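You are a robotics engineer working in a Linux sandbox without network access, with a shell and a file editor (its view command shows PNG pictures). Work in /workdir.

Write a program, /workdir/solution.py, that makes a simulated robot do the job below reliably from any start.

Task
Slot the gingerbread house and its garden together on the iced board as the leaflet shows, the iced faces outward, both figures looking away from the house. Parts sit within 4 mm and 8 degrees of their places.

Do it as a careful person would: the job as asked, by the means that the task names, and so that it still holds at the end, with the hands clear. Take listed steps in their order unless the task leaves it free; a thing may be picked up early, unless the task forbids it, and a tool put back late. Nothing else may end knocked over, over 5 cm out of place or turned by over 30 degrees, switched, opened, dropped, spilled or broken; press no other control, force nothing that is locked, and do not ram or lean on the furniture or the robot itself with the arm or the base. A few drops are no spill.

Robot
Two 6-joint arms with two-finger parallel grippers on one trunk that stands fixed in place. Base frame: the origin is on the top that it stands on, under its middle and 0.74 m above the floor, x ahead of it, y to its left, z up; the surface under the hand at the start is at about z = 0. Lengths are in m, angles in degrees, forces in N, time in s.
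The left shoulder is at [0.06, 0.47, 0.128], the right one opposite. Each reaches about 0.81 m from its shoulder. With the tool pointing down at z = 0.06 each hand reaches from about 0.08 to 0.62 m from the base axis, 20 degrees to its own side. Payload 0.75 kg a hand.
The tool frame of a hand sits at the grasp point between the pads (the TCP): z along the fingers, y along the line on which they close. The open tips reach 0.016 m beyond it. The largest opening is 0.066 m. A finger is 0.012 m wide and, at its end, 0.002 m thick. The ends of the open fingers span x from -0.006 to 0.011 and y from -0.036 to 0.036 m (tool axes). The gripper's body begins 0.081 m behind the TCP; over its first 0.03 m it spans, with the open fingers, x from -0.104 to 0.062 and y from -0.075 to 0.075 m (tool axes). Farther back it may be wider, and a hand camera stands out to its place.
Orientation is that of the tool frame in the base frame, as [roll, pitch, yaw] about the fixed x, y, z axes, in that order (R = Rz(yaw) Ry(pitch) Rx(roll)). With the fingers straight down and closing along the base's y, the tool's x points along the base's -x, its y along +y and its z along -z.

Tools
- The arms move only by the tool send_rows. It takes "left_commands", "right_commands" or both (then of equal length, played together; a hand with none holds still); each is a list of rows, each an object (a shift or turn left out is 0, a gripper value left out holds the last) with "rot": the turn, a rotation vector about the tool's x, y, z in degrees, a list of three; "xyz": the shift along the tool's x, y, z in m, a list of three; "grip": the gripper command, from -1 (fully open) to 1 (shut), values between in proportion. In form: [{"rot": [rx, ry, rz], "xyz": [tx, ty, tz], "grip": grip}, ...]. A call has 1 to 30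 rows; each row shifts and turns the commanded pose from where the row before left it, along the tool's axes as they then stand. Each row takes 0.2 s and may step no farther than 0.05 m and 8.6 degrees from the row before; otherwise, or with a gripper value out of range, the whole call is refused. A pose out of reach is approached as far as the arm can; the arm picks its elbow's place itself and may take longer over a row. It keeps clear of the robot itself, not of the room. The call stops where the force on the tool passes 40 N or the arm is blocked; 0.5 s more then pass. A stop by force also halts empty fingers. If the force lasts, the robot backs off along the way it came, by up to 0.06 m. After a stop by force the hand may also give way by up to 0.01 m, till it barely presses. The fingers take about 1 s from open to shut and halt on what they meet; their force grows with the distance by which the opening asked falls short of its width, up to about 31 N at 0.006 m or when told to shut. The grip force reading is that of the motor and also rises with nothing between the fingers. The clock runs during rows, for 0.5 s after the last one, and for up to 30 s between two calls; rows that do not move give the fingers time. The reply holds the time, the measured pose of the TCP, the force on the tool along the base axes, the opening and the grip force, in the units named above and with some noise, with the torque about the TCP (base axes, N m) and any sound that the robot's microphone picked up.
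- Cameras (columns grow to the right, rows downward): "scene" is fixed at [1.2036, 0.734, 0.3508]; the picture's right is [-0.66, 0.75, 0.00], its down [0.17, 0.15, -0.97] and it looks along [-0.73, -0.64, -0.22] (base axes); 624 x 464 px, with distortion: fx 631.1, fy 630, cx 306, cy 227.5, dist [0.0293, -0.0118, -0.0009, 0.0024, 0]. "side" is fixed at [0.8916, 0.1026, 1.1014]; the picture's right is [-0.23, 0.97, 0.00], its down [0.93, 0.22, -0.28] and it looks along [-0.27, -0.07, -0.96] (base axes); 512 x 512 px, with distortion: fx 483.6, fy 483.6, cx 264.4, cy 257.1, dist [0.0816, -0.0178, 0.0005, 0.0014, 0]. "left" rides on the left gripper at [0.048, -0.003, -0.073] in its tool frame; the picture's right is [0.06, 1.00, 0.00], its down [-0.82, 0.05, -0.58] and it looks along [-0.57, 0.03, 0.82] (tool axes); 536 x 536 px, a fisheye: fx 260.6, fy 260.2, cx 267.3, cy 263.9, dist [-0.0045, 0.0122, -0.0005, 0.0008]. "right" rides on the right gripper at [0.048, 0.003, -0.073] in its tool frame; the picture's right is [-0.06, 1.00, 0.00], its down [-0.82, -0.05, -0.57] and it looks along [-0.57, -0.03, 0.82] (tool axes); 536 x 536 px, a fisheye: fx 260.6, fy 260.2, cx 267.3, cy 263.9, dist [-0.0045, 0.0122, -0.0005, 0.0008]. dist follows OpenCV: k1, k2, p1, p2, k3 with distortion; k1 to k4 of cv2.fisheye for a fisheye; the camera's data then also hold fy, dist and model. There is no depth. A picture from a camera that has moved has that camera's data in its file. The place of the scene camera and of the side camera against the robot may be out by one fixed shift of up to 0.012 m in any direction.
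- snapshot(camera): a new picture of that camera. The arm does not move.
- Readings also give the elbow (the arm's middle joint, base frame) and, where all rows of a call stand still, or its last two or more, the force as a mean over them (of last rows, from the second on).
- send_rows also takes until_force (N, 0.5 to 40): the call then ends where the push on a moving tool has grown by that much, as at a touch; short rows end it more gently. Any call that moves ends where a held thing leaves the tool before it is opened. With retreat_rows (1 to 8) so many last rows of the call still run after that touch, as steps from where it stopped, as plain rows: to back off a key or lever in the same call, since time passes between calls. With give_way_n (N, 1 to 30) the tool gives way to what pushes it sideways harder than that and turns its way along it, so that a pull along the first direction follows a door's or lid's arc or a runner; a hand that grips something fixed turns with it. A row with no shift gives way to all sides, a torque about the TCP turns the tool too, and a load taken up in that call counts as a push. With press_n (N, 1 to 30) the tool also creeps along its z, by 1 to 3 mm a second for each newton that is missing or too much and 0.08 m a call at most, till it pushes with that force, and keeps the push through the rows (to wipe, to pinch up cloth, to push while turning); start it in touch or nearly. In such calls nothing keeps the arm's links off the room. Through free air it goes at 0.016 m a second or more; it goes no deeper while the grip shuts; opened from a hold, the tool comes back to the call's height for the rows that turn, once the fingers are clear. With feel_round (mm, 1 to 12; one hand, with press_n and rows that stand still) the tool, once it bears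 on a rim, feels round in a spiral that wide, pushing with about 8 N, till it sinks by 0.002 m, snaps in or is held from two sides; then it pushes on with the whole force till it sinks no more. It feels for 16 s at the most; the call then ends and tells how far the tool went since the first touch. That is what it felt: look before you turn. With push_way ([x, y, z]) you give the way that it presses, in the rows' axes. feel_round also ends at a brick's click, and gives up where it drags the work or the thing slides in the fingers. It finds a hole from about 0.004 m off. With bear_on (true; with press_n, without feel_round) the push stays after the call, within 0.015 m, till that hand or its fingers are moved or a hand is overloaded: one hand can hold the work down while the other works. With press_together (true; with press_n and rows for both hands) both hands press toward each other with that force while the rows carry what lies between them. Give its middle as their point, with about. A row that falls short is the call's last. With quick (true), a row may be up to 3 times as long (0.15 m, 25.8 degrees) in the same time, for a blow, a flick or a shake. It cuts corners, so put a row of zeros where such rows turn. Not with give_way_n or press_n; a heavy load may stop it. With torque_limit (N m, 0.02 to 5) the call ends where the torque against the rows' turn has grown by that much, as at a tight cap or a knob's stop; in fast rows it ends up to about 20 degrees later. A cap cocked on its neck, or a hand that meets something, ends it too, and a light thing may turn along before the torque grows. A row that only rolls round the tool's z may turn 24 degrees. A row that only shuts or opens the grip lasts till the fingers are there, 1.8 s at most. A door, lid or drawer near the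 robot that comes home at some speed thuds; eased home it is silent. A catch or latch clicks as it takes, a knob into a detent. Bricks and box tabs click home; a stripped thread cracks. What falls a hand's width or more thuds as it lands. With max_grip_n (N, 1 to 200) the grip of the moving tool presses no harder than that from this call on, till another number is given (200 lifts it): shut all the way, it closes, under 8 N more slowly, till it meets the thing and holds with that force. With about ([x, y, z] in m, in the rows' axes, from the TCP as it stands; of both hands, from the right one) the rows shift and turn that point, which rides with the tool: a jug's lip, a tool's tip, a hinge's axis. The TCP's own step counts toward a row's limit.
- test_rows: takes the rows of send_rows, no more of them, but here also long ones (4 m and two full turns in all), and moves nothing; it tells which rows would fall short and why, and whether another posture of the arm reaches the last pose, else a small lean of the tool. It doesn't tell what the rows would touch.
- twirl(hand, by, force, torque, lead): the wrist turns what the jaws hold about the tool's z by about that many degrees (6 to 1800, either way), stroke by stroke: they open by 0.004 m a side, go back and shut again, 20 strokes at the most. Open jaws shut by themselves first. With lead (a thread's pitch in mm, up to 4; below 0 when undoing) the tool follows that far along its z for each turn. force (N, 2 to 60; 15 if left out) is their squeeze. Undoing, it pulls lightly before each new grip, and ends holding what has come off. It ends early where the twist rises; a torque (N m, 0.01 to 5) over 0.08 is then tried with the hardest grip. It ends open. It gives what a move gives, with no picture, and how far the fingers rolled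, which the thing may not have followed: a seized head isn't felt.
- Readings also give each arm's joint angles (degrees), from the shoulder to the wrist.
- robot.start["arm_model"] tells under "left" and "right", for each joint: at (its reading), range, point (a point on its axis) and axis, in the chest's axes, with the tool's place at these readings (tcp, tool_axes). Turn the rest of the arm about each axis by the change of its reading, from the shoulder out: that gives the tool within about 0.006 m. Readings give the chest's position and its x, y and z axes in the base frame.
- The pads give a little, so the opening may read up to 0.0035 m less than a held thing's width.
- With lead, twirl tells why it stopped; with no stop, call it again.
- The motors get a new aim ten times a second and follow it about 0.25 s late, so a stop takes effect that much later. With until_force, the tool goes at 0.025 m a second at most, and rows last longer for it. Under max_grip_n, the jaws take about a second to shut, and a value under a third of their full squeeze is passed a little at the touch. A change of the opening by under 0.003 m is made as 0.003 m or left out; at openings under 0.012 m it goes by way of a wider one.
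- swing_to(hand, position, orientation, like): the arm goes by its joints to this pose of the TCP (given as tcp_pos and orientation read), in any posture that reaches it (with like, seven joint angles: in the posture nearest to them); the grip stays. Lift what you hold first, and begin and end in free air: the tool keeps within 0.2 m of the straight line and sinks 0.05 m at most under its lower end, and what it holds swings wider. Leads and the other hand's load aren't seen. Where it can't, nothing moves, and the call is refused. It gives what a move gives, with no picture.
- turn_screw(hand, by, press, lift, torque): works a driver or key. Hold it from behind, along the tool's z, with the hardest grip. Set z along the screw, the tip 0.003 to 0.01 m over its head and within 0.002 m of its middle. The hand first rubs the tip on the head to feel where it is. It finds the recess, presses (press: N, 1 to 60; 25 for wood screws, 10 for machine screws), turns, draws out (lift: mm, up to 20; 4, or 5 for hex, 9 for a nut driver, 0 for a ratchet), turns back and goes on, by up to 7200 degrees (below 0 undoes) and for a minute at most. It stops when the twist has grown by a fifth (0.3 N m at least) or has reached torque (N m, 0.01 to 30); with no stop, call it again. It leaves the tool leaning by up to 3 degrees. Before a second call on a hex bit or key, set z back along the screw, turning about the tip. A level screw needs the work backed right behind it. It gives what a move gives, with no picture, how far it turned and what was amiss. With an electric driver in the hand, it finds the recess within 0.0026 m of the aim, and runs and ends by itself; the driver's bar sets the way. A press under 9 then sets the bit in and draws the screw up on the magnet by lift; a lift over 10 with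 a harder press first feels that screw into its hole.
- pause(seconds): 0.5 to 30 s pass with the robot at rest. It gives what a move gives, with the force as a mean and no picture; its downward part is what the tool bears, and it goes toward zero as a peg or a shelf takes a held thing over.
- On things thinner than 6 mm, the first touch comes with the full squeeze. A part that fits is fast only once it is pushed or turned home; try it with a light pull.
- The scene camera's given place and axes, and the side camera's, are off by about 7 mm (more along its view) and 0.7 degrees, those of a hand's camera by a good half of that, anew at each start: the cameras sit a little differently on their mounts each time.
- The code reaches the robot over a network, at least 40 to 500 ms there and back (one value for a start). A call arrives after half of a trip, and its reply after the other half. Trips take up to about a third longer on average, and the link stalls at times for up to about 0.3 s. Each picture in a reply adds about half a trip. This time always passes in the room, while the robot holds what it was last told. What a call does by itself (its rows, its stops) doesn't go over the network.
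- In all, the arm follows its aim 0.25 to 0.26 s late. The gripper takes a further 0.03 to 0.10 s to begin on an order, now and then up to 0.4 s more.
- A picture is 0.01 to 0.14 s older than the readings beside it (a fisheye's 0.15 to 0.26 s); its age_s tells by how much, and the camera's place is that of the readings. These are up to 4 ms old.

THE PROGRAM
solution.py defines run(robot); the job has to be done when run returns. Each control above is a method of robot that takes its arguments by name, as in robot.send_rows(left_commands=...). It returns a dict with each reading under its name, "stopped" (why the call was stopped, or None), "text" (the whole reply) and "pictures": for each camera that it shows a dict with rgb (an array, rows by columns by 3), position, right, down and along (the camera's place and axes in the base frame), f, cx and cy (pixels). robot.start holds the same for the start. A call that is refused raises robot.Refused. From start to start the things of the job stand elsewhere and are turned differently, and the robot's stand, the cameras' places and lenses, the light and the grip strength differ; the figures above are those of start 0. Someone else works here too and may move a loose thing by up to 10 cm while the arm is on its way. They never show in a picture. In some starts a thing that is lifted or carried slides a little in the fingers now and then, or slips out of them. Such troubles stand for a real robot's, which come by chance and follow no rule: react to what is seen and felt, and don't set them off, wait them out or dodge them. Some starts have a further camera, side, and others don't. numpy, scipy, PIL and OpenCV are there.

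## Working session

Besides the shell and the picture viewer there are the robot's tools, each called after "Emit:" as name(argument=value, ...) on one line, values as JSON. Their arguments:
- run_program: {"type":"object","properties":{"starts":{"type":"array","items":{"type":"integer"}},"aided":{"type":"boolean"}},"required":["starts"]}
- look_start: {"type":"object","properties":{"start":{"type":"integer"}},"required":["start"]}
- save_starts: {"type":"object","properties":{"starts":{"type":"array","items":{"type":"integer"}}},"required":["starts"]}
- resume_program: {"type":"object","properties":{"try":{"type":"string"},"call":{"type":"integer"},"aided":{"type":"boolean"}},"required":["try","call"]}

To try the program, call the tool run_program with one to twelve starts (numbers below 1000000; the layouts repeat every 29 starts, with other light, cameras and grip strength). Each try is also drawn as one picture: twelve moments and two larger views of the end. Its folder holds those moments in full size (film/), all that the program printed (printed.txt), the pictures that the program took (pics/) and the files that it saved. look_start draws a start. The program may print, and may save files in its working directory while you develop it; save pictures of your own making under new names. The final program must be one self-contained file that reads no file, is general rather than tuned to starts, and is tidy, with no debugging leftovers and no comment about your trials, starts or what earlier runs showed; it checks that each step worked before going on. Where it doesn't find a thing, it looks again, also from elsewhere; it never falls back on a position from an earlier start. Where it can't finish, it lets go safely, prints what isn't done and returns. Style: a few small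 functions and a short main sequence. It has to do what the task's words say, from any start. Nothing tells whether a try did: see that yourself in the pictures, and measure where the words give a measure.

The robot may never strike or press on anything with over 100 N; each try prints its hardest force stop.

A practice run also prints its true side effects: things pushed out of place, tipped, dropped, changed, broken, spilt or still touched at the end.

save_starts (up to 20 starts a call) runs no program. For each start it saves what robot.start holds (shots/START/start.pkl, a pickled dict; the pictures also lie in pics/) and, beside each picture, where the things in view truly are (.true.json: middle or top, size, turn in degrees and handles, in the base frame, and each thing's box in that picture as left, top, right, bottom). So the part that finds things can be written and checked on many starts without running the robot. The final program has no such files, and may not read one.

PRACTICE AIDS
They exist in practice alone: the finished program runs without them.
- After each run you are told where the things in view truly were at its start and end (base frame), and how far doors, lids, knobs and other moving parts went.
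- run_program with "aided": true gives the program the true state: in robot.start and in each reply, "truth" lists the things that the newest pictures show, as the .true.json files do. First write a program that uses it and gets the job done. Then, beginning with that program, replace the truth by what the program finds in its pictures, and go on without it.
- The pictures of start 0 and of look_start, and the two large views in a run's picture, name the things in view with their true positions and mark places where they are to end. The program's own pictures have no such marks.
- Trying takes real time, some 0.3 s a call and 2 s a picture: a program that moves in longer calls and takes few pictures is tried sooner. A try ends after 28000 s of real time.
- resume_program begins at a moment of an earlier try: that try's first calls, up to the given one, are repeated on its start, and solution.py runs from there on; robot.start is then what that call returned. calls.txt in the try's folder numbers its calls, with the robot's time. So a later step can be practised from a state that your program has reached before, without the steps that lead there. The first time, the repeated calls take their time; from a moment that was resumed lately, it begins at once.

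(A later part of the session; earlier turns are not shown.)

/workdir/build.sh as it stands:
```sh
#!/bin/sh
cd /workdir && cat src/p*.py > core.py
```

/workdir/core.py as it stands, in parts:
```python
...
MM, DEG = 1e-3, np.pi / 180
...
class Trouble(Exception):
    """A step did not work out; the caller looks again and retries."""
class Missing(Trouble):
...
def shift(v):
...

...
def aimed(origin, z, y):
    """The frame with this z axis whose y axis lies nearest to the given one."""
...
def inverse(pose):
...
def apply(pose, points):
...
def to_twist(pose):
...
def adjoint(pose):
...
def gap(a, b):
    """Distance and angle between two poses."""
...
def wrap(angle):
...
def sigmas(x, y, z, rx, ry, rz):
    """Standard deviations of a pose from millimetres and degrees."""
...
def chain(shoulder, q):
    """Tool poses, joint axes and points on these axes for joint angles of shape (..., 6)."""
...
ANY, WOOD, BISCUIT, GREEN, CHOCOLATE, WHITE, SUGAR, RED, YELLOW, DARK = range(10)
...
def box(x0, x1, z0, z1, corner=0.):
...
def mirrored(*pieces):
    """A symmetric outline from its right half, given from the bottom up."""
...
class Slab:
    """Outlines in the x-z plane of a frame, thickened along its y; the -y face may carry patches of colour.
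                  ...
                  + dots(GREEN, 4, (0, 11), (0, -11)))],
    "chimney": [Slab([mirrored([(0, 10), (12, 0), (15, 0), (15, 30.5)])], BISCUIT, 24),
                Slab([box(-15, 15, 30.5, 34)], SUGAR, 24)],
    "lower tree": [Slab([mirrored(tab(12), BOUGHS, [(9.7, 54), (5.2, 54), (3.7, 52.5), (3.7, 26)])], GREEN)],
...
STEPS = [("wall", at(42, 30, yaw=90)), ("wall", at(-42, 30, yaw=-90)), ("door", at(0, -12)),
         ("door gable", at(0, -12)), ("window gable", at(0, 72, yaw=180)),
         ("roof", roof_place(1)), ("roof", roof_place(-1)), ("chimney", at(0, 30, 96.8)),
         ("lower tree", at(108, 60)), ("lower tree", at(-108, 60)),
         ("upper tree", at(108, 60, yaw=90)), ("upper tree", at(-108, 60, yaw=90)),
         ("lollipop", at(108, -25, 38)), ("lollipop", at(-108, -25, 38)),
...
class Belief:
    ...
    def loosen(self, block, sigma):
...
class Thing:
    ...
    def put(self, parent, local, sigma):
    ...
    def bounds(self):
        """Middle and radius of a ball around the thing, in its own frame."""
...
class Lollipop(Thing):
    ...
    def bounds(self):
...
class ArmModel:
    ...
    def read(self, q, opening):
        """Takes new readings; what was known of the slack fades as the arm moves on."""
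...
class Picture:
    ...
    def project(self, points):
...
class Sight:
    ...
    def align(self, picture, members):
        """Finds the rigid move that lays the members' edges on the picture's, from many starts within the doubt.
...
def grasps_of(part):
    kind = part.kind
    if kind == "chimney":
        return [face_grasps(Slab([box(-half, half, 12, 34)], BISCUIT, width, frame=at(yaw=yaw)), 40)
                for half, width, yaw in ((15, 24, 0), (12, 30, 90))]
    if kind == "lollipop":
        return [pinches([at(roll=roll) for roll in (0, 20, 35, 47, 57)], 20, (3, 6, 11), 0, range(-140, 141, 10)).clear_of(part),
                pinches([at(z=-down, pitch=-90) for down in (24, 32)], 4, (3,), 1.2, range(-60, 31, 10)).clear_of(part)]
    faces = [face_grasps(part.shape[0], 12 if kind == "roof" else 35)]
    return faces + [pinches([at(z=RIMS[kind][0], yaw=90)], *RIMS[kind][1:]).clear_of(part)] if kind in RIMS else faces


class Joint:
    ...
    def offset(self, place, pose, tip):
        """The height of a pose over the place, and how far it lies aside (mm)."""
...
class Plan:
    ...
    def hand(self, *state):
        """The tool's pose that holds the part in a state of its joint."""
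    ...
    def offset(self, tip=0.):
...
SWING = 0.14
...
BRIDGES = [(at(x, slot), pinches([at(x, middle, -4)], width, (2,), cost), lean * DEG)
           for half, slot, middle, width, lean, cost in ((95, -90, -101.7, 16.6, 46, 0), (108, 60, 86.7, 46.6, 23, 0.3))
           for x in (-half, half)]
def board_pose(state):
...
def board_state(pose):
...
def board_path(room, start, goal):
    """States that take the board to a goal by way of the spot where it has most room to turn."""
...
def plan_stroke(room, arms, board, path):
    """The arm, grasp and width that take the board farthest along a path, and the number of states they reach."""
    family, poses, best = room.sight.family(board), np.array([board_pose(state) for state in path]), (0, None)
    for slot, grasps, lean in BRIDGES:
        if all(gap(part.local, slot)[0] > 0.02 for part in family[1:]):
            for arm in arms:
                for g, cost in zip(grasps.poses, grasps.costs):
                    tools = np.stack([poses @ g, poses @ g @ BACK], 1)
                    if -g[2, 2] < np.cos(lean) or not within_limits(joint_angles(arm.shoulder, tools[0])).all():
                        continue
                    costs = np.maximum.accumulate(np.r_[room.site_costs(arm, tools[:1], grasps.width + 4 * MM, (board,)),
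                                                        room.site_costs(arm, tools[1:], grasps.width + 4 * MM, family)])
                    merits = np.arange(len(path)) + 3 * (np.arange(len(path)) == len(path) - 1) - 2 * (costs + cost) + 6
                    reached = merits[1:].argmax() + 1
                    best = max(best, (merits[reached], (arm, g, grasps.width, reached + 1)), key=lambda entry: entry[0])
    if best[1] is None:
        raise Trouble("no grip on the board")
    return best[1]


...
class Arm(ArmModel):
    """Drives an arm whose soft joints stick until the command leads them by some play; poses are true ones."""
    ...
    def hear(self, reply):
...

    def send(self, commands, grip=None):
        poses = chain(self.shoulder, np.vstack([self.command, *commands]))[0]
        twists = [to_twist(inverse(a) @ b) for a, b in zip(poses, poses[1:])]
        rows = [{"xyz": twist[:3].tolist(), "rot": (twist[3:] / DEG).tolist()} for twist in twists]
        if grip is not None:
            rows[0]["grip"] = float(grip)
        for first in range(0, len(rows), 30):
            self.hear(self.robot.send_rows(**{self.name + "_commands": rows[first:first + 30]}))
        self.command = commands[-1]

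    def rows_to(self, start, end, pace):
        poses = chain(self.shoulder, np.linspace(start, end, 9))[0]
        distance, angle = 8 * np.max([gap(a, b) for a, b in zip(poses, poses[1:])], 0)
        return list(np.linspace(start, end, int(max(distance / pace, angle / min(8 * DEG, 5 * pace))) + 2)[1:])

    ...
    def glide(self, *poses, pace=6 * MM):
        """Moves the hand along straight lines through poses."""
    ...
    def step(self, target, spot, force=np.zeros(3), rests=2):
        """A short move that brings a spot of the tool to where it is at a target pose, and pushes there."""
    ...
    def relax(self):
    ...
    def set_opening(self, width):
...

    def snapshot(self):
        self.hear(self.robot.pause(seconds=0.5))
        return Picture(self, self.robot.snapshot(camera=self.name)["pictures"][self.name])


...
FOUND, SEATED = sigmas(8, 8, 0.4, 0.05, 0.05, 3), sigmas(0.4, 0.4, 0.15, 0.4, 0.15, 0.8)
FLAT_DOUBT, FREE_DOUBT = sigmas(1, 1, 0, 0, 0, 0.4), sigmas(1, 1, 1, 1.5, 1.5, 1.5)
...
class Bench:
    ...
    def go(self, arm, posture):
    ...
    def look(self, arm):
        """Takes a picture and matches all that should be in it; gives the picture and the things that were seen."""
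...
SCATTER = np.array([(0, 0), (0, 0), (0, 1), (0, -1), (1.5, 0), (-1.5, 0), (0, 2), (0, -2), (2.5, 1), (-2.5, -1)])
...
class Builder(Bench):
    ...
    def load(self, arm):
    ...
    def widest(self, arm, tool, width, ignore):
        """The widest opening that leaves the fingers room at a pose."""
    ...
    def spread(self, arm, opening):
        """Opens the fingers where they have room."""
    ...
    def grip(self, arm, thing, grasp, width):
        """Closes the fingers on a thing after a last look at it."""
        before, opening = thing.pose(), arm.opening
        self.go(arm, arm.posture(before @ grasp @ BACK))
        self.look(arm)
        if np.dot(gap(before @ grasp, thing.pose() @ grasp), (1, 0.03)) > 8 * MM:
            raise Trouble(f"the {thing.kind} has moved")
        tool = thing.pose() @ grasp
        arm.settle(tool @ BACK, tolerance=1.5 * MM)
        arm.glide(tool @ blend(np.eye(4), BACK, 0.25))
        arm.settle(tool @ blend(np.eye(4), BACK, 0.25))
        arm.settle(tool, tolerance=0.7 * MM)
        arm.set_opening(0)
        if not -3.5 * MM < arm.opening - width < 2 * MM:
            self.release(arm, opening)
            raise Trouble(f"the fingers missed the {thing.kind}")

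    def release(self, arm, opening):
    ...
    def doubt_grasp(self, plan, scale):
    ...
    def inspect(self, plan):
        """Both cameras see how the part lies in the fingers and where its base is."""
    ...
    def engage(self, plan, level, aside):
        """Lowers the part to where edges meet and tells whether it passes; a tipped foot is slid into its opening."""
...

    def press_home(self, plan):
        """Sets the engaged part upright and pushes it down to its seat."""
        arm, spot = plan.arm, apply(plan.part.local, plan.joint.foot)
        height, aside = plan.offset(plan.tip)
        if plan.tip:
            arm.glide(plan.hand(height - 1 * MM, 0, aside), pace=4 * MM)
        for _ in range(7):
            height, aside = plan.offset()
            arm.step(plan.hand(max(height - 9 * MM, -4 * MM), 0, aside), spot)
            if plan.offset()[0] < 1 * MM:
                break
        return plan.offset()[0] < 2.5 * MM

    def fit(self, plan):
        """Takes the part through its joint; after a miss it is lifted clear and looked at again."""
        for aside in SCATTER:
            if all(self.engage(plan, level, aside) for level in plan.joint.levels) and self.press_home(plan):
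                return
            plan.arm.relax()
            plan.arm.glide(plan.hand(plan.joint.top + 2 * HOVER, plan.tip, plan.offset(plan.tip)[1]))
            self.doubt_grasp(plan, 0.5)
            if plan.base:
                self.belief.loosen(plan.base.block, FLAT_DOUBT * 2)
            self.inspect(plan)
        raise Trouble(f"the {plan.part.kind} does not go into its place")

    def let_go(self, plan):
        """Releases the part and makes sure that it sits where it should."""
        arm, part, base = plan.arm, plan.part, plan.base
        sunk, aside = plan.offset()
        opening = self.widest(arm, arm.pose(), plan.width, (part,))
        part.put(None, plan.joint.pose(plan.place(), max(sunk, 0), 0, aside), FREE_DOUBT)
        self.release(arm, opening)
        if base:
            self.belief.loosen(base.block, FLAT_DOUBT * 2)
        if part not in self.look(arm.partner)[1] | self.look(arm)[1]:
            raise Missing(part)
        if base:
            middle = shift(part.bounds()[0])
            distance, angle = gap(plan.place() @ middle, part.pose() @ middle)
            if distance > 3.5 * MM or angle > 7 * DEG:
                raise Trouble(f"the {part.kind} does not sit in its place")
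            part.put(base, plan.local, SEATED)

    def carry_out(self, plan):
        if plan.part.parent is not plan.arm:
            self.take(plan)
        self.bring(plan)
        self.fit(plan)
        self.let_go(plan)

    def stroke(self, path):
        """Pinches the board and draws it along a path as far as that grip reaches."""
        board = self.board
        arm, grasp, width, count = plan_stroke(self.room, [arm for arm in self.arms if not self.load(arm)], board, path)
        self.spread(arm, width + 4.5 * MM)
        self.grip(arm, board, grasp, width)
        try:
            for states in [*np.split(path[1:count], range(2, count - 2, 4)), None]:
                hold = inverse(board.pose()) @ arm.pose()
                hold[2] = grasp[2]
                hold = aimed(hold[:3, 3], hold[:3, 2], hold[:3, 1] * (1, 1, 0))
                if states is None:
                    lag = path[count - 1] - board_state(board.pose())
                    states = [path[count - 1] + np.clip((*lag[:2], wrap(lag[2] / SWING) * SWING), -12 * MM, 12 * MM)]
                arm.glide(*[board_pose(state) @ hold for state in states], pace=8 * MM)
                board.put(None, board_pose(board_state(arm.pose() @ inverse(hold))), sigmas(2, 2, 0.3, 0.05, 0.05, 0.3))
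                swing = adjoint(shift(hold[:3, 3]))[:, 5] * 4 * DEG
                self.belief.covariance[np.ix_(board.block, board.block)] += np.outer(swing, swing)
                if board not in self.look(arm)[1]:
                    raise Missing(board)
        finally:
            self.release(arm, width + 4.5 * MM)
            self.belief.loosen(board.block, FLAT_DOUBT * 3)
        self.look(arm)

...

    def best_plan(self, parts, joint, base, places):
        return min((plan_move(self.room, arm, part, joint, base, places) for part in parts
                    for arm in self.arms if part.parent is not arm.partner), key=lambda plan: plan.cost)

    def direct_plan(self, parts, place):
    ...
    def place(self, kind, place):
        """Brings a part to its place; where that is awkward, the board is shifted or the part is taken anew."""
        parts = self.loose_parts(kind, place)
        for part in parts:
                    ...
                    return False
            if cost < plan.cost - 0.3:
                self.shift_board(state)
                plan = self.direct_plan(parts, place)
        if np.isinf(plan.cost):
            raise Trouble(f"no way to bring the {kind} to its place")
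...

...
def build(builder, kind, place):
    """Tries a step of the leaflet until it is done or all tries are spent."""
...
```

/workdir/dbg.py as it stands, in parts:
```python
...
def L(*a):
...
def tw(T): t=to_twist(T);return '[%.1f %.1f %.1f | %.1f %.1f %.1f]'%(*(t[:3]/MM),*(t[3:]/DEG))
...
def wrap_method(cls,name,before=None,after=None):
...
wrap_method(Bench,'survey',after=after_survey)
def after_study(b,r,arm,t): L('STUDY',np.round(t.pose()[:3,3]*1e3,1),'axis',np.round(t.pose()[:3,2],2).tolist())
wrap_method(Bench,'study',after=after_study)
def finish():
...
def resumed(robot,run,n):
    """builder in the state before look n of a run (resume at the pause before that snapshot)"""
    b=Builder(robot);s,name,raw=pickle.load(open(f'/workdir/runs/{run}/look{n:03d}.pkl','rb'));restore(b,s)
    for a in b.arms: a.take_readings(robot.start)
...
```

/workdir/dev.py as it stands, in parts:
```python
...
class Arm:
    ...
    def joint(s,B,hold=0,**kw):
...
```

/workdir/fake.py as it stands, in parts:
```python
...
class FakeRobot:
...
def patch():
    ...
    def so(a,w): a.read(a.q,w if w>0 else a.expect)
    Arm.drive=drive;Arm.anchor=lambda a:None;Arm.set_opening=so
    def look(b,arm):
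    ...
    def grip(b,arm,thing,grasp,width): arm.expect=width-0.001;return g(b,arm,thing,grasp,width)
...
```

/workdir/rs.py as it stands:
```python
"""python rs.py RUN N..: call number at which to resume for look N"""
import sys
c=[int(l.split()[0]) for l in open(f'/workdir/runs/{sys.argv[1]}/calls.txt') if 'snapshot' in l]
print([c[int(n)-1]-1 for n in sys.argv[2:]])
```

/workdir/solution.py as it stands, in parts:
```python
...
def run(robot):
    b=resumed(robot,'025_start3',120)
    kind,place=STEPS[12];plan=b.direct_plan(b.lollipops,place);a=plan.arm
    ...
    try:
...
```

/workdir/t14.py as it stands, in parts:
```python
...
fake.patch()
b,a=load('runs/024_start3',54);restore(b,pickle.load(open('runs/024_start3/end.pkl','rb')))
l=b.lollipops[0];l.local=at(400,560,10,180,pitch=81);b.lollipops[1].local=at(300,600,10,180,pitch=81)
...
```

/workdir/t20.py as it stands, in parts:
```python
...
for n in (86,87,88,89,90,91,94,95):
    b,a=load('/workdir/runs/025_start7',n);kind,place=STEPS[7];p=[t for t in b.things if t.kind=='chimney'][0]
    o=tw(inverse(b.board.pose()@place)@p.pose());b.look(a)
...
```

View /workdir/w/show.png

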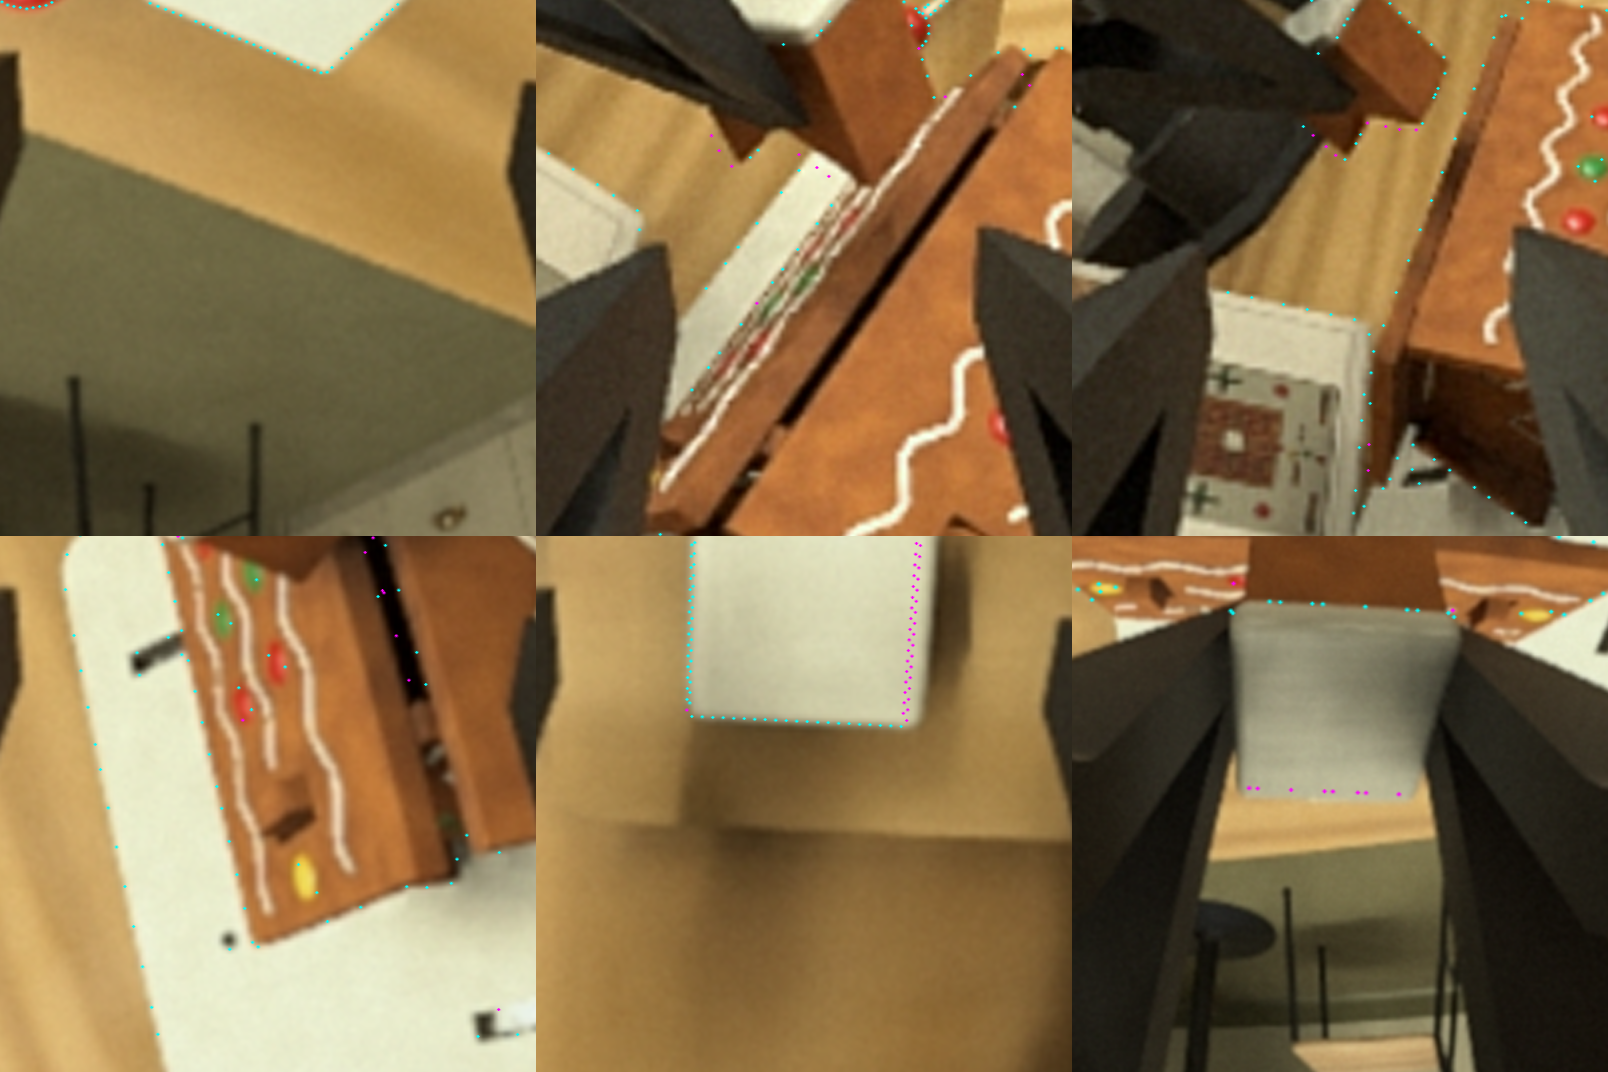

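```bash
cd /workdir && cat > t21.py <<'E'
import sys,glob;from show import *
import dbg;dbg.L=lambda *a:None
V=[]
for run in ('024_start3','025_start3','025_start7','025_start22'):
    txt=open(f'runs/{run}/log.txt').read();seg=txt[txt.index('MOVE chimney'):].split('DONE')[0].split('TROUBLE the chimney is not')[0]
    for l in seg.split('\n'):
        if l.startswith('   look'):
            n=int(l.split()[1]);b,a=load('/workdir/runs/'+run,n);p=[t for t in b.things if t.kind=='chimney'][0]
            pic,_=b.look(a)
            if isinstance(p.parent,Thing): b.belief.loosen(p.block,sigmas(2,2,0,0,0,2))
            else: b.belief.loosen(p.block,sigmas(1,1,.7,1,2,1))
            if p.edges_seen>40: V.append((b,pic,p))
print(len(V))
def score(cx,cy,z0,z1,bx,by,nd,nw):
    sh=[Slab([mirrored([(0,nd),(nw,0),(bx,0),(bx,z0)])],BISCUIT,2*by),Slab([box(-cx,cx,z0,z1)],SUGAR,2*cy)];tot=[]
    for b,pic,p in V:
        p.shape=sh;core.RNG=np.random.default_rng(0);moved,m,own,good=b.sight.align(pic,[p])
        if m is None: tot.append(0);continue
        pts,seen,nrm,sc=m;miss=np.sum((seen-pic.project(apply(moved,pts)))*nrm,1)*np.linalg.norm(pts,axis=1)/260/MM
        tot.append(np.mean(np.exp(-.5*(miss/.35)**2)*(sc>.15)))
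    return np.mean(tot)
x=np.array([16,13,30.5,34,15,12,10,12.]);best=score(*x);print(score(15,12,30.5,34,15,12,10,12),best)
for st in (1,.5,.5,.25):
    for i in range(8):
        for s in (st,-st):
            while True:
                y=x.copy();y[i]+=s
                if y[7]>y[4]-.2: break
                v=score(*y)
                if v>best+.002: x,best=y,v
                else: break
    print(x.tolist(),round(best,3),flush=True)
E
time python t21.py
```

```text
30
0.6747802844459386 0.7017504608458868
[16.0, 13.0, 30.5, 33.0, 15.0, 11.0, 10.0, 13.0] 0.745
[16.0, 13.0, 30.5, 33.0, 15.0, 11.0, 10.0, 13.0] 0.745
[16.0, 13.0, 30.5, 33.0, 15.0, 11.0, 10.0, 13.0] 0.745
[16.0, 13.0, 30.25, 33.0, 15.0, 11.25, 10.0, 13.0] 0.753
real	0m38.346s
user	0m37.515s
sys	0m0.193s
```

```bash
cd /workdir && cat > ed.py <<'E'
def sub(f,a,b):
    f='/workdir/'+(f if '.' in f else 'src/'+[x for x in __import__('os').listdir('/workdir/src') if x.startswith(f)][0])
    s=open(f).read(); assert s.count(a)==1,(f,a,s.count(a)); open(f,'w').write(s.replace(a,b))
def span(f,a,z,b):
    """replace from a up to (not including) z"""
    f='/workdir/src/'+[x for x in __import__('os').listdir('/workdir/src') if x.startswith(f)][0]
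    s=open(f).read(); assert s.count(a)==1,(f,a,s.count(a)); i=s.index(a);j=s.index(z,i+1) if z else len(s); open(f,'w').write(s[:i]+b+s[j:])
E
python - <<'E'
from ed import *
sub('p2','''[Slab([mirrored([(0, 10), (12, 0), (15, 0), (15, 30.5)])], BISCUIT, 24),
                Slab([box(-15, 15, 30.5, 34)], SUGAR, 24)]''','''[Slab([mirrored([(0, 10), (12.5, 0), (15, 0), (15, 30)])], BISCUIT, 23), Slab([box(-16, 16, 30, 33)], SUGAR, 26)]''')
sub('p5','box(-half, half, 12, 34)','box(-half, half, 12, 33)')
sub('p5','((95, -90, -101.7, 16.6, 46, 0), (108, 60, 86.7, 46.6, 23, 0.3))','((95, -90, -101.7, 16.6, 46, 1.5), (108, 60, 86.7, 46.6, 23, 0))')
sub('p5','- 2 * (costs + cost) + 6','- 2 * (costs + cost) + 9')
span('p6','    def send(self, commands, grip=None):','    def rows_to','''    def send(self, commands, grip=None, **options):
        poses = chain(self.shoulder, np.vstack([self.command, *commands]))[0]
        twists = [to_twist(inverse(a) @ b) for a, b in zip(poses, poses[1:])]
        rows = [{"xyz": twist[:3].tolist(), "rot": (twist[3:] / DEG).tolist()} for twist in twists]
        if grip is not None:
            rows[0]["grip"] = float(grip)
        for first in range(0, len(rows), 30):
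            self.hear(self.robot.send_rows(**{self.name + "_commands": rows[first:first + 30]}, **options))
        self.command = commands[-1]

''')
sub('p6','''    def snapshot(self):''','''    def squeeze(self, force):
        self.send([self.command], 1, max_grip_n=force)

    def snapshot(self):''')
sub('p8','''        arm.set_opening(0)
        if not -3.5 * MM < arm.opening - width < 2 * MM:''','''        arm.squeeze(12 if thing.kind == "lollipop" else 32 if width < 10 * MM or thing is self.board else 20)
        if not max(width - 4.5 * MM, 1 * MM) < arm.opening < width + 2 * MM:''')
span('p8','    def press_home(self, plan):','    def carry_out','''    def press_home(self, plan):
        """Sets the engaged part upright and lowers it as long as it follows; tells whether it reached its seat."""
        arm, spot = plan.arm, apply(plan.part.local, plan.joint.foot)
        height, aside = plan.offset(plan.tip)
        if plan.tip:
            arm.glide(plan.hand(height - 1 * MM, 0, aside), pace=4 * MM)
        for _ in range(9):
            height, aside = plan.offset()
            arm.step(plan.hand(max(height - 8 * MM, -4 * MM), 0, aside), spot)
            if not 1 * MM < plan.offset()[0] < height - 2.5 * MM:
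                break
        return plan.offset()[0] < 2.5 * MM

    def review(self, plan):
        """Looks again after a touch, which may have shifted the part in the fingers, and its base."""
        self.doubt_grasp(plan, 0.7)
        if plan.base:
            self.belief.loosen(plan.base.block, FLAT_DOUBT * 2)
        self.inspect(plan)

    def fit(self, plan):
        """Takes the part through its joint; after a miss it is lifted a little and looked at again."""
        levels = plan.joint.levels
        for aside in SCATTER:
            if all(self.engage(plan, level, aside) for level in levels) and self.press_home(plan):
                return
            plan.arm.relax()
            self.review(plan)
            height, aside = plan.offset(plan.tip)
            levels = plan.joint.levels[plan.joint.levels < height + 5 * MM]
            if not len(levels):
                return
            plan.arm.glide(plan.hand(max(levels[0], height) + 10 * MM, plan.tip, aside))
            self.review(plan)
        raise Trouble(f"the {plan.part.kind} does not go into its place")

    def let_go(self, plan):
        """Releases the part and makes sure that it sits where it should."""
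        arm, part, base = plan.arm, plan.part, plan.base
        sunk, aside = plan.offset()
        opening = self.widest(arm, arm.pose(), plan.width, (part,))
        part.put(None, part.pose(), FREE_DOUBT)
        self.release(arm, opening)
        if base:
            self.belief.loosen(base.block, FLAT_DOUBT * 2)
        for pose in (plan.joint.pose(plan.place(), 0, 0, aside), part.pose()):
            part.put(None, pose, FREE_DOUBT)
            if part in self.look(arm.partner)[1] | self.look(arm)[1]:
                break
        else:
            raise Missing(part)
        if base:
            middle = shift(part.bounds()[0])
            distance, angle = gap(plan.place() @ middle, part.pose() @ middle)
            if distance > 3.5 * MM or angle > 7 * DEG:
                raise Trouble(f"the {part.kind} does not sit in its place")
            part.put(base, plan.local, SEATED)

''')
sub('p8','        sunk, aside = plan.offset()\n','        aside = plan.offset()[1]\n')
span('p8','    def stroke(self, path):','    def best_plan','''    def drag(self, arm, grasp, states):
        """Draws the pinched board through states and sees how far it has twisted in the fingers."""
        board = self.board
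        hold = inverse(board.pose()) @ arm.pose()
        hold[2] = grasp[2]
        hold = aimed(hold[:3, 3], hold[:3, 2], hold[:3, 1] * (1, 1, 0))
        arm.glide(*[board_pose(state) @ hold for state in states], pace=8 * MM)
        board.put(None, board_pose(board_state(arm.pose() @ inverse(hold))), sigmas(2, 2, 0.3, 0.05, 0.05, 0.3))
        swing = adjoint(shift(hold[:3, 3]))[:, 5] * 5 * DEG
        self.belief.covariance[np.ix_(board.block, board.block)] += np.outer(swing, swing)
        if not self.sees_board(arm):
            raise Missing(board)

    def sees_board(self, arm):
        """Looks at the board with a hand that may be bent by its load."""
        self.belief.loosen(arm.block[18:], 3 * arm.SLACK)
        self.belief.loosen(self.board.block, FLAT_DOUBT * 2)
        return self.board in self.look(arm)[1]

    def unhook(self, arm, grasp, width):
        """Squares the finger to its slot, where it would stay wedged if twisted, and lifts it out."""
        for _ in range(3):
            for _ in range(3):
                if gap(self.board.pose() @ grasp, arm.pose())[1] > 3 * DEG:
                    arm.glide(self.board.pose() @ grasp)
                    self.sees_board(arm)
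            low = arm.pose()
            self.release(arm, width + 4.5 * MM)
            if self.sees_board(arm):
                return
            arm.glide(low)
            self.sees_board(arm)
        self.release(arm, width + 2 * MM)
        raise Missing(self.board)

    def stroke(self, path):
        """Pinches the board and draws it along a path as far as that grip reaches."""
        arm, grasp, width, count = plan_stroke(self.room, [arm for arm in self.arms if not self.load(arm)], self.board, path)
        self.spread(arm, width + 4.5 * MM)
        self.grip(arm, self.board, grasp, width)
        try:
            for states in np.split(path[1:count], range(2, count - 2, 4)):
                self.drag(arm, grasp, states)
            lag = path[count - 1] - board_state(self.board.pose())
            self.drag(arm, grasp, [path[count - 1] + np.clip((*lag[:2], wrap(lag[2] / SWING) * SWING), -15 * MM, 15 * MM)])
        finally:
            self.unhook(arm, grasp, width)

''')
span('p8','''            if cost < plan.cost - 0.3:
''','        if np.isinf(plan.cost):','''            for _ in range(8 if cost < plan.cost - 0.3 else 0):
                self.stroke(board_path(self.room, board_state(self.board.pose()), state))
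                plan = self.direct_plan(parts, place)
                if np.dot(gap(self.board.pose(), board_pose(state)), (1, SWING)) < (50 if plan.cost < cost + 0.3 else 15) * MM:
                    break
''')
sub('fake.py',"Arm.set_opening=so","Arm.set_opening=so;Arm.squeeze=lambda a,f:so(a,0)")
sub('dbg.py',"def after_study","""def before_release(b,arm,opening): L('   release w %.1f'%(arm.opening/MM))
wrap_method(Builder,'release',before=before_release)
def after_review(b,r,plan):
    h,s=plan.offset(plan.tip);L('    review h %.1f'%(h/MM),s,'inhand',tw(plan.part.local@plan.grasp))
wrap_method(Builder,'review',after=after_review)
def after_study""")
E
./build.sh; cat > solution.py <<'E'
import sys; sys.path.insert(0,'/workdir')
from dbg import *
def run(robot):
    b=resumed(robot,'025_start3',120)
    try:
        for kind,place in STEPS[12:]:
            if not build(b,kind,place): break
        for a in b.arms: b.go(a,a.rest)
    finally: finish()
E
```

```text
(no output)
```

Emit:
resume_program(try="025_start3", call=713)

```text
start 3: the program ran to its end; ended at 1724 s after 258 calls; force stops 0; side effects: none; picture: runs/027_start3/film.png
truly, at the start (base frame, m): iced house board middle [0.473, 0.002, 0.009], turned 165.0 degrees; chocolate door middle [0.546, -0.223, 0.035], turned 90.0 degrees; door gable middle [0.38, -0.333, 0.058], turned 90.0 degrees; window gable middle [0.325, -0.333, 0.058], turned 90.0 degrees; gingerbread man middle [0.559, 0.274, 0.04], turned 82.0 degrees; sugar snowman middle [0.568, 0.343, 0.038], turned 82.0 degrees; gingerbread wall middle [0.435, -0.333, 0.043], turned 90.0 degrees; lower tree half middle [0.436, -0.218, 0.042], turned 90.0 degrees; upper tree half middle [0.381, -0.218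, 0.047], turned 90.0 degrees; gingerbread fence middle [0.492, 0.303, 0.031], turned 82.0 degrees; gingerbread wall middle [0.49, -0.333, 0.043], turned 90.0 degrees; lower tree half middle [0.491, -0.218, 0.042], turned 90.0 degrees; upper tree half middle [0.326, -0.218, 0.047], turned 90.0 degrees; gingerbread fence middle [0.505, 0.402, 0.031], turned 82.0 degrees; gingerbread roof middle [0.42, 0.328, 0.05], turned 82.0 degrees; red lollipop middle [0.301, 0.259, 0.007], turned -173.0 degrees
truly, at the end (base frame, m): iced house board middle [0.452, 0.025, 0.009], turned 166.0 degrees; door gable middle [0.454, 0.037, 0.068], turned 166.0 degrees; window gable middle [0.433, -0.044, 0.068], turned -14.0 degrees; gingerbread man middle [0.559, 0.274, 0.04], turned 82.0 degrees; sugar snowman middle [0.568, 0.343, 0.038], turned 82.0 degrees; gingerbread wall middle [0.485, -0.014, 0.041], turned 76.0 degrees; lower tree half middle [0.542, -0.06, 0.04], turned 166.0 degrees; upper tree half middle [0.542, -0.059, 0.057], turned 76.0 degrees; gingerbread fence middle [0.492, 0.303, 0.031], turned 82.0 degrees; gingerbread wall middle [0.404, 0.007, 0.041], turned -104.0 degrees; lower tree half middle [0.332, -0.006, 0.04], turned 166.0 degrees; upper tree half middle [0.332, -0.005, 0.057], turned 76.0 degrees; gingerbread fence middle [0.505, 0.402, 0.031], turned 82.0 degrees; gingerbread roof middle [0.409, 0.004, 0.091], turned -104.0 degrees; red lollipop middle [0.301, 0.259, 0.007], turned -173.0 degrees; gingerbread roof middle [0.478, -0.014, 0.091], turned 76.0 degrees
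the board is not seen where it should be
the board is not seen where it should be
the board is not seen where it should be
no free way for the left arm
no free way for the left arm
lo | calls 258 looks 58 real 333 cpu 83
```

```bash
cd /workdir && grep -v '^      board' runs/027_start3/log.txt | cut -c1-150 | sed -n '10,100p'; python st.py 027 | cut -c1-600
```

```text
MOVE lollipop left cost 0.9 width 20 lean 36 tip -11 grasp at [-7.6 -2.4  6.7] board (455,-4,133) call 26 t 21
   look 8 l board:75/99 rack:97/105 lollip:98/100
   look 9 l lollip:96/62
   grip lollipop w 16.9 err [1.9 -0.9 -2.4 | 0.0 0.1 -0.1] q [ 14.4  50.8  62.9 -46.1  76.8 120.8]
   look 10 r board:83/183 leafle:100/50 lollip:96/89 lollip:94/114
   look 11 l board:90/127 leafle:87/83 rack:87/71 lollip:100/30
   inhand [-2.5 0.1 2.5 | 0.7 1.3 0.4] q [-37.4  27.1  82.3 -29.3  63.7 -73.6]
      h 19.2 aside [-0.6 -1.4] rot [-11.    0.    0.1]
      h 13.8 aside [-0.4 -0.8] rot [-11.1   0.2  -0.2]
      h 14.1 aside [-0.1 -2.2] rot [-11.3   0.1  -0.3]
      h 15.4 aside [-0.6 -1.2] rot [-11.2   0.2   0.1]
      h 5.4 aside [-0.3 -1.2] rot [-11.3   0.1   0.1]
    engage 12 [0. 0.] True
      h 4.7 aside [-0.5 -0.8] rot [ 0.1  0.2 -0.2]
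      h 0.0 aside [-0.4 -1. ] rot [-0.   0.1 -0.1]
    home True
   release w 16.9
   look 12 r board:85/183 leafle:100/49 rack:100/58 lollip:98/83 lollip:95/114
   look 13 l board:87/142 leafle:94/67 rack:92/176 lollip:98/54
DONE lollipop misses 0 seen at [0.4 0.3 -0.1 | -0.0 0.7 0.1]
   look 14 l board:97/42 !leafle:49/89 lollip:98/86
   look 15 l leafle:50/67 rack:87/79 lollip:98/108
   look 16 l leafle:67/37 rack:84/233 lollip:96/124
STUDY [292.8 277.6   9.7] axis [-0.2, 0.97, 0.15]
STROKE (455,-4,133) to [445.  65. 240.] n 25 call 80
   look 17 l board:93/87 rack:97/36
   grip board w 15.6 err [-0.3 -0.0 2.2 | 0.1 0.1 -0.1] q [-41.3  41.   66.4   3.5  70.5   7.5]
   look 18 l board:85/69
   look 19 l board:57/63 rack:98/57
   look 20 l board:60/69 lollip:100/35
   look 21 l !board:52/63 leafle:88/34 lollip:96/64
   look 22 l !board:59/54 lollip:100/17
   look 23 l !board:24/53 rack:96/32
   look 24 l !board:16/50 rack:100/43
   release w 15.6
   look 25 l !board:17/52 rack:96/171
   look 26 l !board:5/39 rack:89/73
   look 27 l !board:10/59 rack:96/30
   look 28 l !board:8/57 rack:92/28
   look 29 l !board:10/64 rack:100/29
   release w 21.9
   look 30 l !board:8/90 rack:93/196
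   look 31 l !board:8/35 rack:72/92
   look 32 l !board:13/53 rack:100/32
   look 33 l !board:5/56 rack:100/31
   look 34 l !board:5/56 rack:96/30
   release w 21.1
   look 35 l !board:9/73 rack:92/188
   look 36 l !board:18/37 rack:88/53
   release w 21.1
TROUBLE the board is not seen where it should be call 152 unhook <stroke <place <build
   look 37 l leafle:68/29 rack:87/347 lollip:98/77
   look 38 l leafle:100/118 rack:86/364 lollip:98/110
   look 39 l board:100/27 leafle:96/84 lollip:97/99
   look 40 l board:82/51 leafle:100/69 rack:95/24 lollip:96/77
   look 41 l board:89/84 rack:94/247 lollip:99/104
STUDY [293.1 277.8   9.7] axis [-0.2, 0.97, 0.15]
STROKE (453,11,166) to [445.  65. 240.] n 19 call 172
   look 42 l board:80/86 rack:98/72 lollip:100/26
   grip board w 15.6 err [-0.0 -0.1 1.1 | -0.2 0.2 -0.1] q [-47.3  30.1  86.    3.6  62.  -31.2]
   look 43 l !board:52/65 rack:51/72
   release w 15.6
   look 44 l board:72/95 rack:95/68
TROUBLE the board is not seen where it should be call 190 drag <stroke <place <build
   look 45 l leafle:98/67 rack:88/295 lollip:95/114
   look 46 l leafle:100/117 rack:86/368 lollip:99/110
   look 47 l board:90/50 leafle:100/84 lollip:98/97
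   look 48 l board:84/44 leafle:100/37 rack:97/73 lollip:99/102
   look 49 l !board:100/14 leafle:72/40 lollip:100/122
STUDY [293.  278.    9.4] axis [-0.2, 0.97, 0.15]
STROKE (458,23,164) to [440.  80. 195.] n 12 call 210
   look 50 l board:73/88 rack:91/69
   grip board w 15.6 err [0.2 -0.2 1.1 | 0.0 0.1 -0.2] q [-45.3  29.3  87.4   3.5  61.2 -27.1]
   look 51 l !board:50/64 rack:100/35
   release w 15.6
   look 52 l board:75/93 !leafle:91/12 rack:93/77 lollip:96/50
TROUBLE the board is not seen where it should be call 226 drag <stroke <place <build
   look 53 l leafle:97/67 rack:85/305 lollip:96/114
   look 54 l leafle:100/117 rack:87/368 lollip:99/110
   look 55 l leafle:72/44 lollip:99/106
   look 56 l board:68/146 leafle:100/48 lollip:98/75
TROUBLE no free way for the left arm call 244 route <go <watch <study <place <build
   look 57 l leafle:80/25 lollip:98/104
   look 58 l board:64/127 lollip:98/80
/027_start3 (455,-4,133) to [445.  65. 240.]
   w15.6 |l(459,14,132) tw-0 tip(95,-102,-7) o15.6 |l(445,13,148) tw-7 tip(96,-102,-7) o16.7 |l(448,6,172) tw-12 tip(96,-102,-6) o18.1 |l(460,14,187) tw-12 tip(98,-102,-7) o18.1 |l(457,13,187) tw10 tip(71,-120,-7) o16.5 |l(457,13,187) tw12 tip(60,-126,-7) o15.6 |l(457,13,187) tw14 tip(62,-124,-7) o15.6 |l(457,13,187) tw40 tip(2,-141,32) o21.5 |l(457,13,187) tw27 tip(26,-138,-1) o21.3 |l(457,13,187) tw13 tip(61,-125,-1) o21.7 |l(457,13,187) tw13 tip(57,-125,-1) o22.0 |l(457,13,187) tw13 tip(54,-125,-1) o21.9 |l(457,13,187) tw39 tip(-2,-138,45) o21.5 |l(457,13,187) tw25 tip(16,-139,0) o21.3 |l(4
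/027_start3 (453,11,166) to [445.  65. 240.]
   w15.6 |l(459,21,163) tw-1 tip(98,-102,-7) o15.6 |l(457,22,164) tw-0 tip(94,-103,29) o21.5
/027_start3 (458,23,164) to [440.  80. 195.]
   w15.6 |l(452,24,166) tw-1 tip(98,-102,-7) o15.6 |l(450,25,166) tw-1 tip(95,-103,28) o21.5
```

```bash
cd /workdir && python show.py 027_start3 19 21 22 43 49 56 >/dev/null
```

```text
(no output)
```

View /workdir/w/show.png

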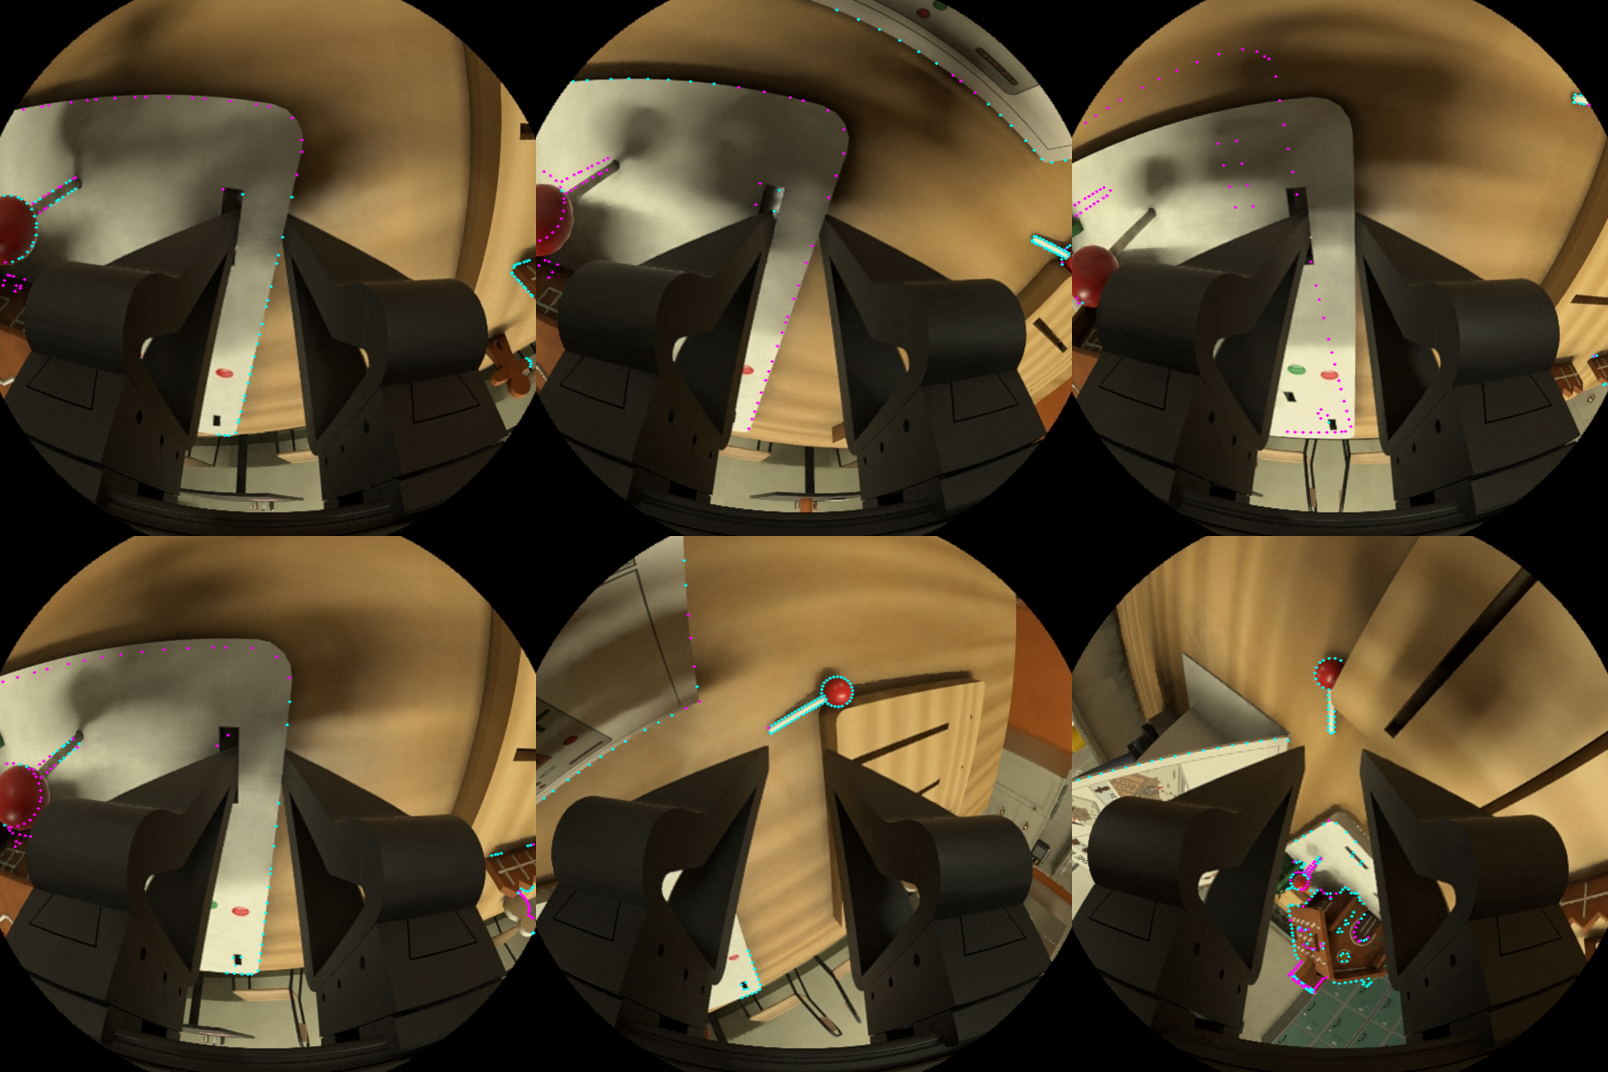

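```bash
cd /workdir && cat > t22.py <<'E'
from dbg import *
for n in range(17,31):
    s,name,raw=pickle.load(open(f'runs/027_start3/look{n:03d}.pkl','rb'));e,q,o,w,c=s['arms'][0]
    print(n,q/DEG,(c-q)/DEG,'slack',e[18:21]/MM,e[21:]/DEG,'off',e[:6]/DEG)
E
python t22.py; ls runs/027_start3 | grep -v look; sed -n '800,830p' runs/027_start3/calls.txt | tr '\n' ';'
```

```text
17 [-41.3  38.7  63.9   3.8  75.5   7.5] [ 0.  -1.6 -0.3 -0.2 -0.  -0. ] slack [ 0. -0.  0.] [ 0.  0. -0.] off [ 1.6  0.2 -0.1 -3.5  2.4 -0.4]
18 [-39.2  39.4  69.2   3.2  69.2  10.6] [ 0.8 -2.8 -0.3  0.2  0.3 -0.1] slack [ 0.  -0.1  0.2] [ 0. -0.  0.] off [ 1.6  0.1 -0.1 -3.5  2.4 -0.4]
19 [-43.3  31.7  83.2   3.5  62.9 -15.7] [ 0.1 -2.6 -0.2 -0.3  0.  -2.4] slack [ 0.  -0.1 -0.2] [0.  0.1 0. ] off [ 1.6  0.1 -0.1 -3.5  2.4 -0.4]
20 [-50.1  29.1  87.8   3.8  61.1 -52.1] [ 0.  -2.1  0.  -0.2 -0.1 -3. ] slack [-0.1 -0.2 -0.2] [ 0.1  0.1 -0. ] off [ 1.6  0.1 -0.1 -3.5  2.4 -0.4]
21 [-53.3  29.7  86.7   4.   61.7 -70.9] [ -3.3   2.1  -4.6  -0.4   1.9 -19.9] slack [-0.1 -0.6 -0.7] [ 0.1  0.1 -0.1] off [ 1.6  0.1 -0.1 -3.5  2.4 -0.4]
22 [-49.5  29.5  87.    3.4  61.6 -44.8] [ -3.9  -0.6  -1.3   0.3   0.6 -13.7] slack [-0.5  0.3 -0.1] [ 0.1  0.1 -0. ] off [ 1.6  0.1 -0.1 -3.5  2.4 -0.4]
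23 [-48.3  29.7  86.7   4.4  61.3 -42.3] [ -4.9  -0.2  -0.9  -0.8   0.6 -16.3] slack [-0.6  0.4 -0.3] [ 0.1  0.1 -0. ] off [ 1.6  0.1 -0.1 -3.5  2.4 -0.4]
24 [-48.5  29.9  86.3   4.1  61.6 -40. ] [ -4.8  -0.9  -0.5  -0.5   0.4 -18.6] slack [-0.5  0.3  0.1] [0.1 0.1 0. ] off [ 1.6  0.1 -0.1 -3.5  2.4 -0.4]
25 [-41.5  31.1  76.3   3.4  69.7  -6.6] [ -3.2  -5.4   4.7   0.7  -1.7 -16.6] slack [ 0.1  0.4 -0.1] [ 0.1 -0.   0. ] off [ 1.6  0.1 -0.1 -3.5  2.4 -0.4]
26 [-44.   30.3  84.    3.8  62.  -22.1] [ -4.5  -2.7   2.8   0.1  -0.9 -17.6] slack [-0.1 -0.2  0.1] [ 0.1 -0.  -0.1] off [ 1.6  0.1 -0.1 -3.5  2.4 -0.4]
27 [-48.2  28.6  87.    4.1  61.6 -40.8] [ -4.9  -0.1  -0.6  -0.7   0.5 -17.6] slack [ 0.  -0.2  0.3] [ 0.  -0.1  0. ] off [ 1.6  0.1 -0.1 -3.5  2.4 -0.4]
28 [-48.   29.   86.4   4.4  61.5 -41. ] [ -5.1   0.4  -0.6  -0.9   0.6 -17.5] slack [-0.1 -0.4  0.6] [ 0.1 -0.   0.1] off [ 1.6  0.1 -0.1 -3.5  2.4 -0.4]
29 [-47.9  29.1  86.3   4.9  61.4 -41.3] [ -5.2   0.4  -0.5  -1.4   0.6 -17.2] slack [ 0.1 -0.1  0.4] [ 0. -0.  0.] off [ 1.6  0.1 -0.1 -3.5  2.4 -0.4]
30 [-41.1  29.9  75.7   2.8  69.5  -7.1] [ -3.3  -5.7   5.    1.3  -1.9 -17.1] slack [ 0.  -0.1  0.2] [ 0. -0.  0.] off [ 1.6  0.1 -0.1 -3.5  2.4 -0.4]
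calls.txt
end.pkl
film
film.png
log.txt
pics
printed.txt
solution.py
800 1394.5 s send_rows;801 1396.2 s send_rows;802 1397.4 s send_rows;803 1399.1 s send_rows;804 1400.3 s pause;805 1400.5 s snapshot;806 1404.9 s send_rows;807 1406.1 s pause;808 1406.3 s snapshot;809 1411.4 s send_rows;810 1412.7 s pause;811 1412.9 s snapshot;812 1416.4 s send_rows;813 1417.6 s pause;814 1417.8 s snapshot;815 1421.2 s send_rows;816 1422.5 s pause;817 1422.7 s snapshot;818 1426.3 s send_rows;819 1427.5 s pause;820 1427.7 s snapshot;821 1431.0 s send_rows;822 1432.2 s pause;823 1432.5 s snapshot;824 1434.0 s send_rows;825 1435.1 s send_rows;826 1437.5 s send_rows;827 1438.7 s pause;828 1438.9 s snapshot;829 1444.0 s send_rows;830 1445.3 s pause;
```

```bash
cd /workdir && python rs.py 027_start3 139 140 141; cat > solution.py <<'E'
def run(robot):
    print(robot.start['stopped']);print(robot.start['text'][:700])
E
```

```text
[810, 813, 816]
```

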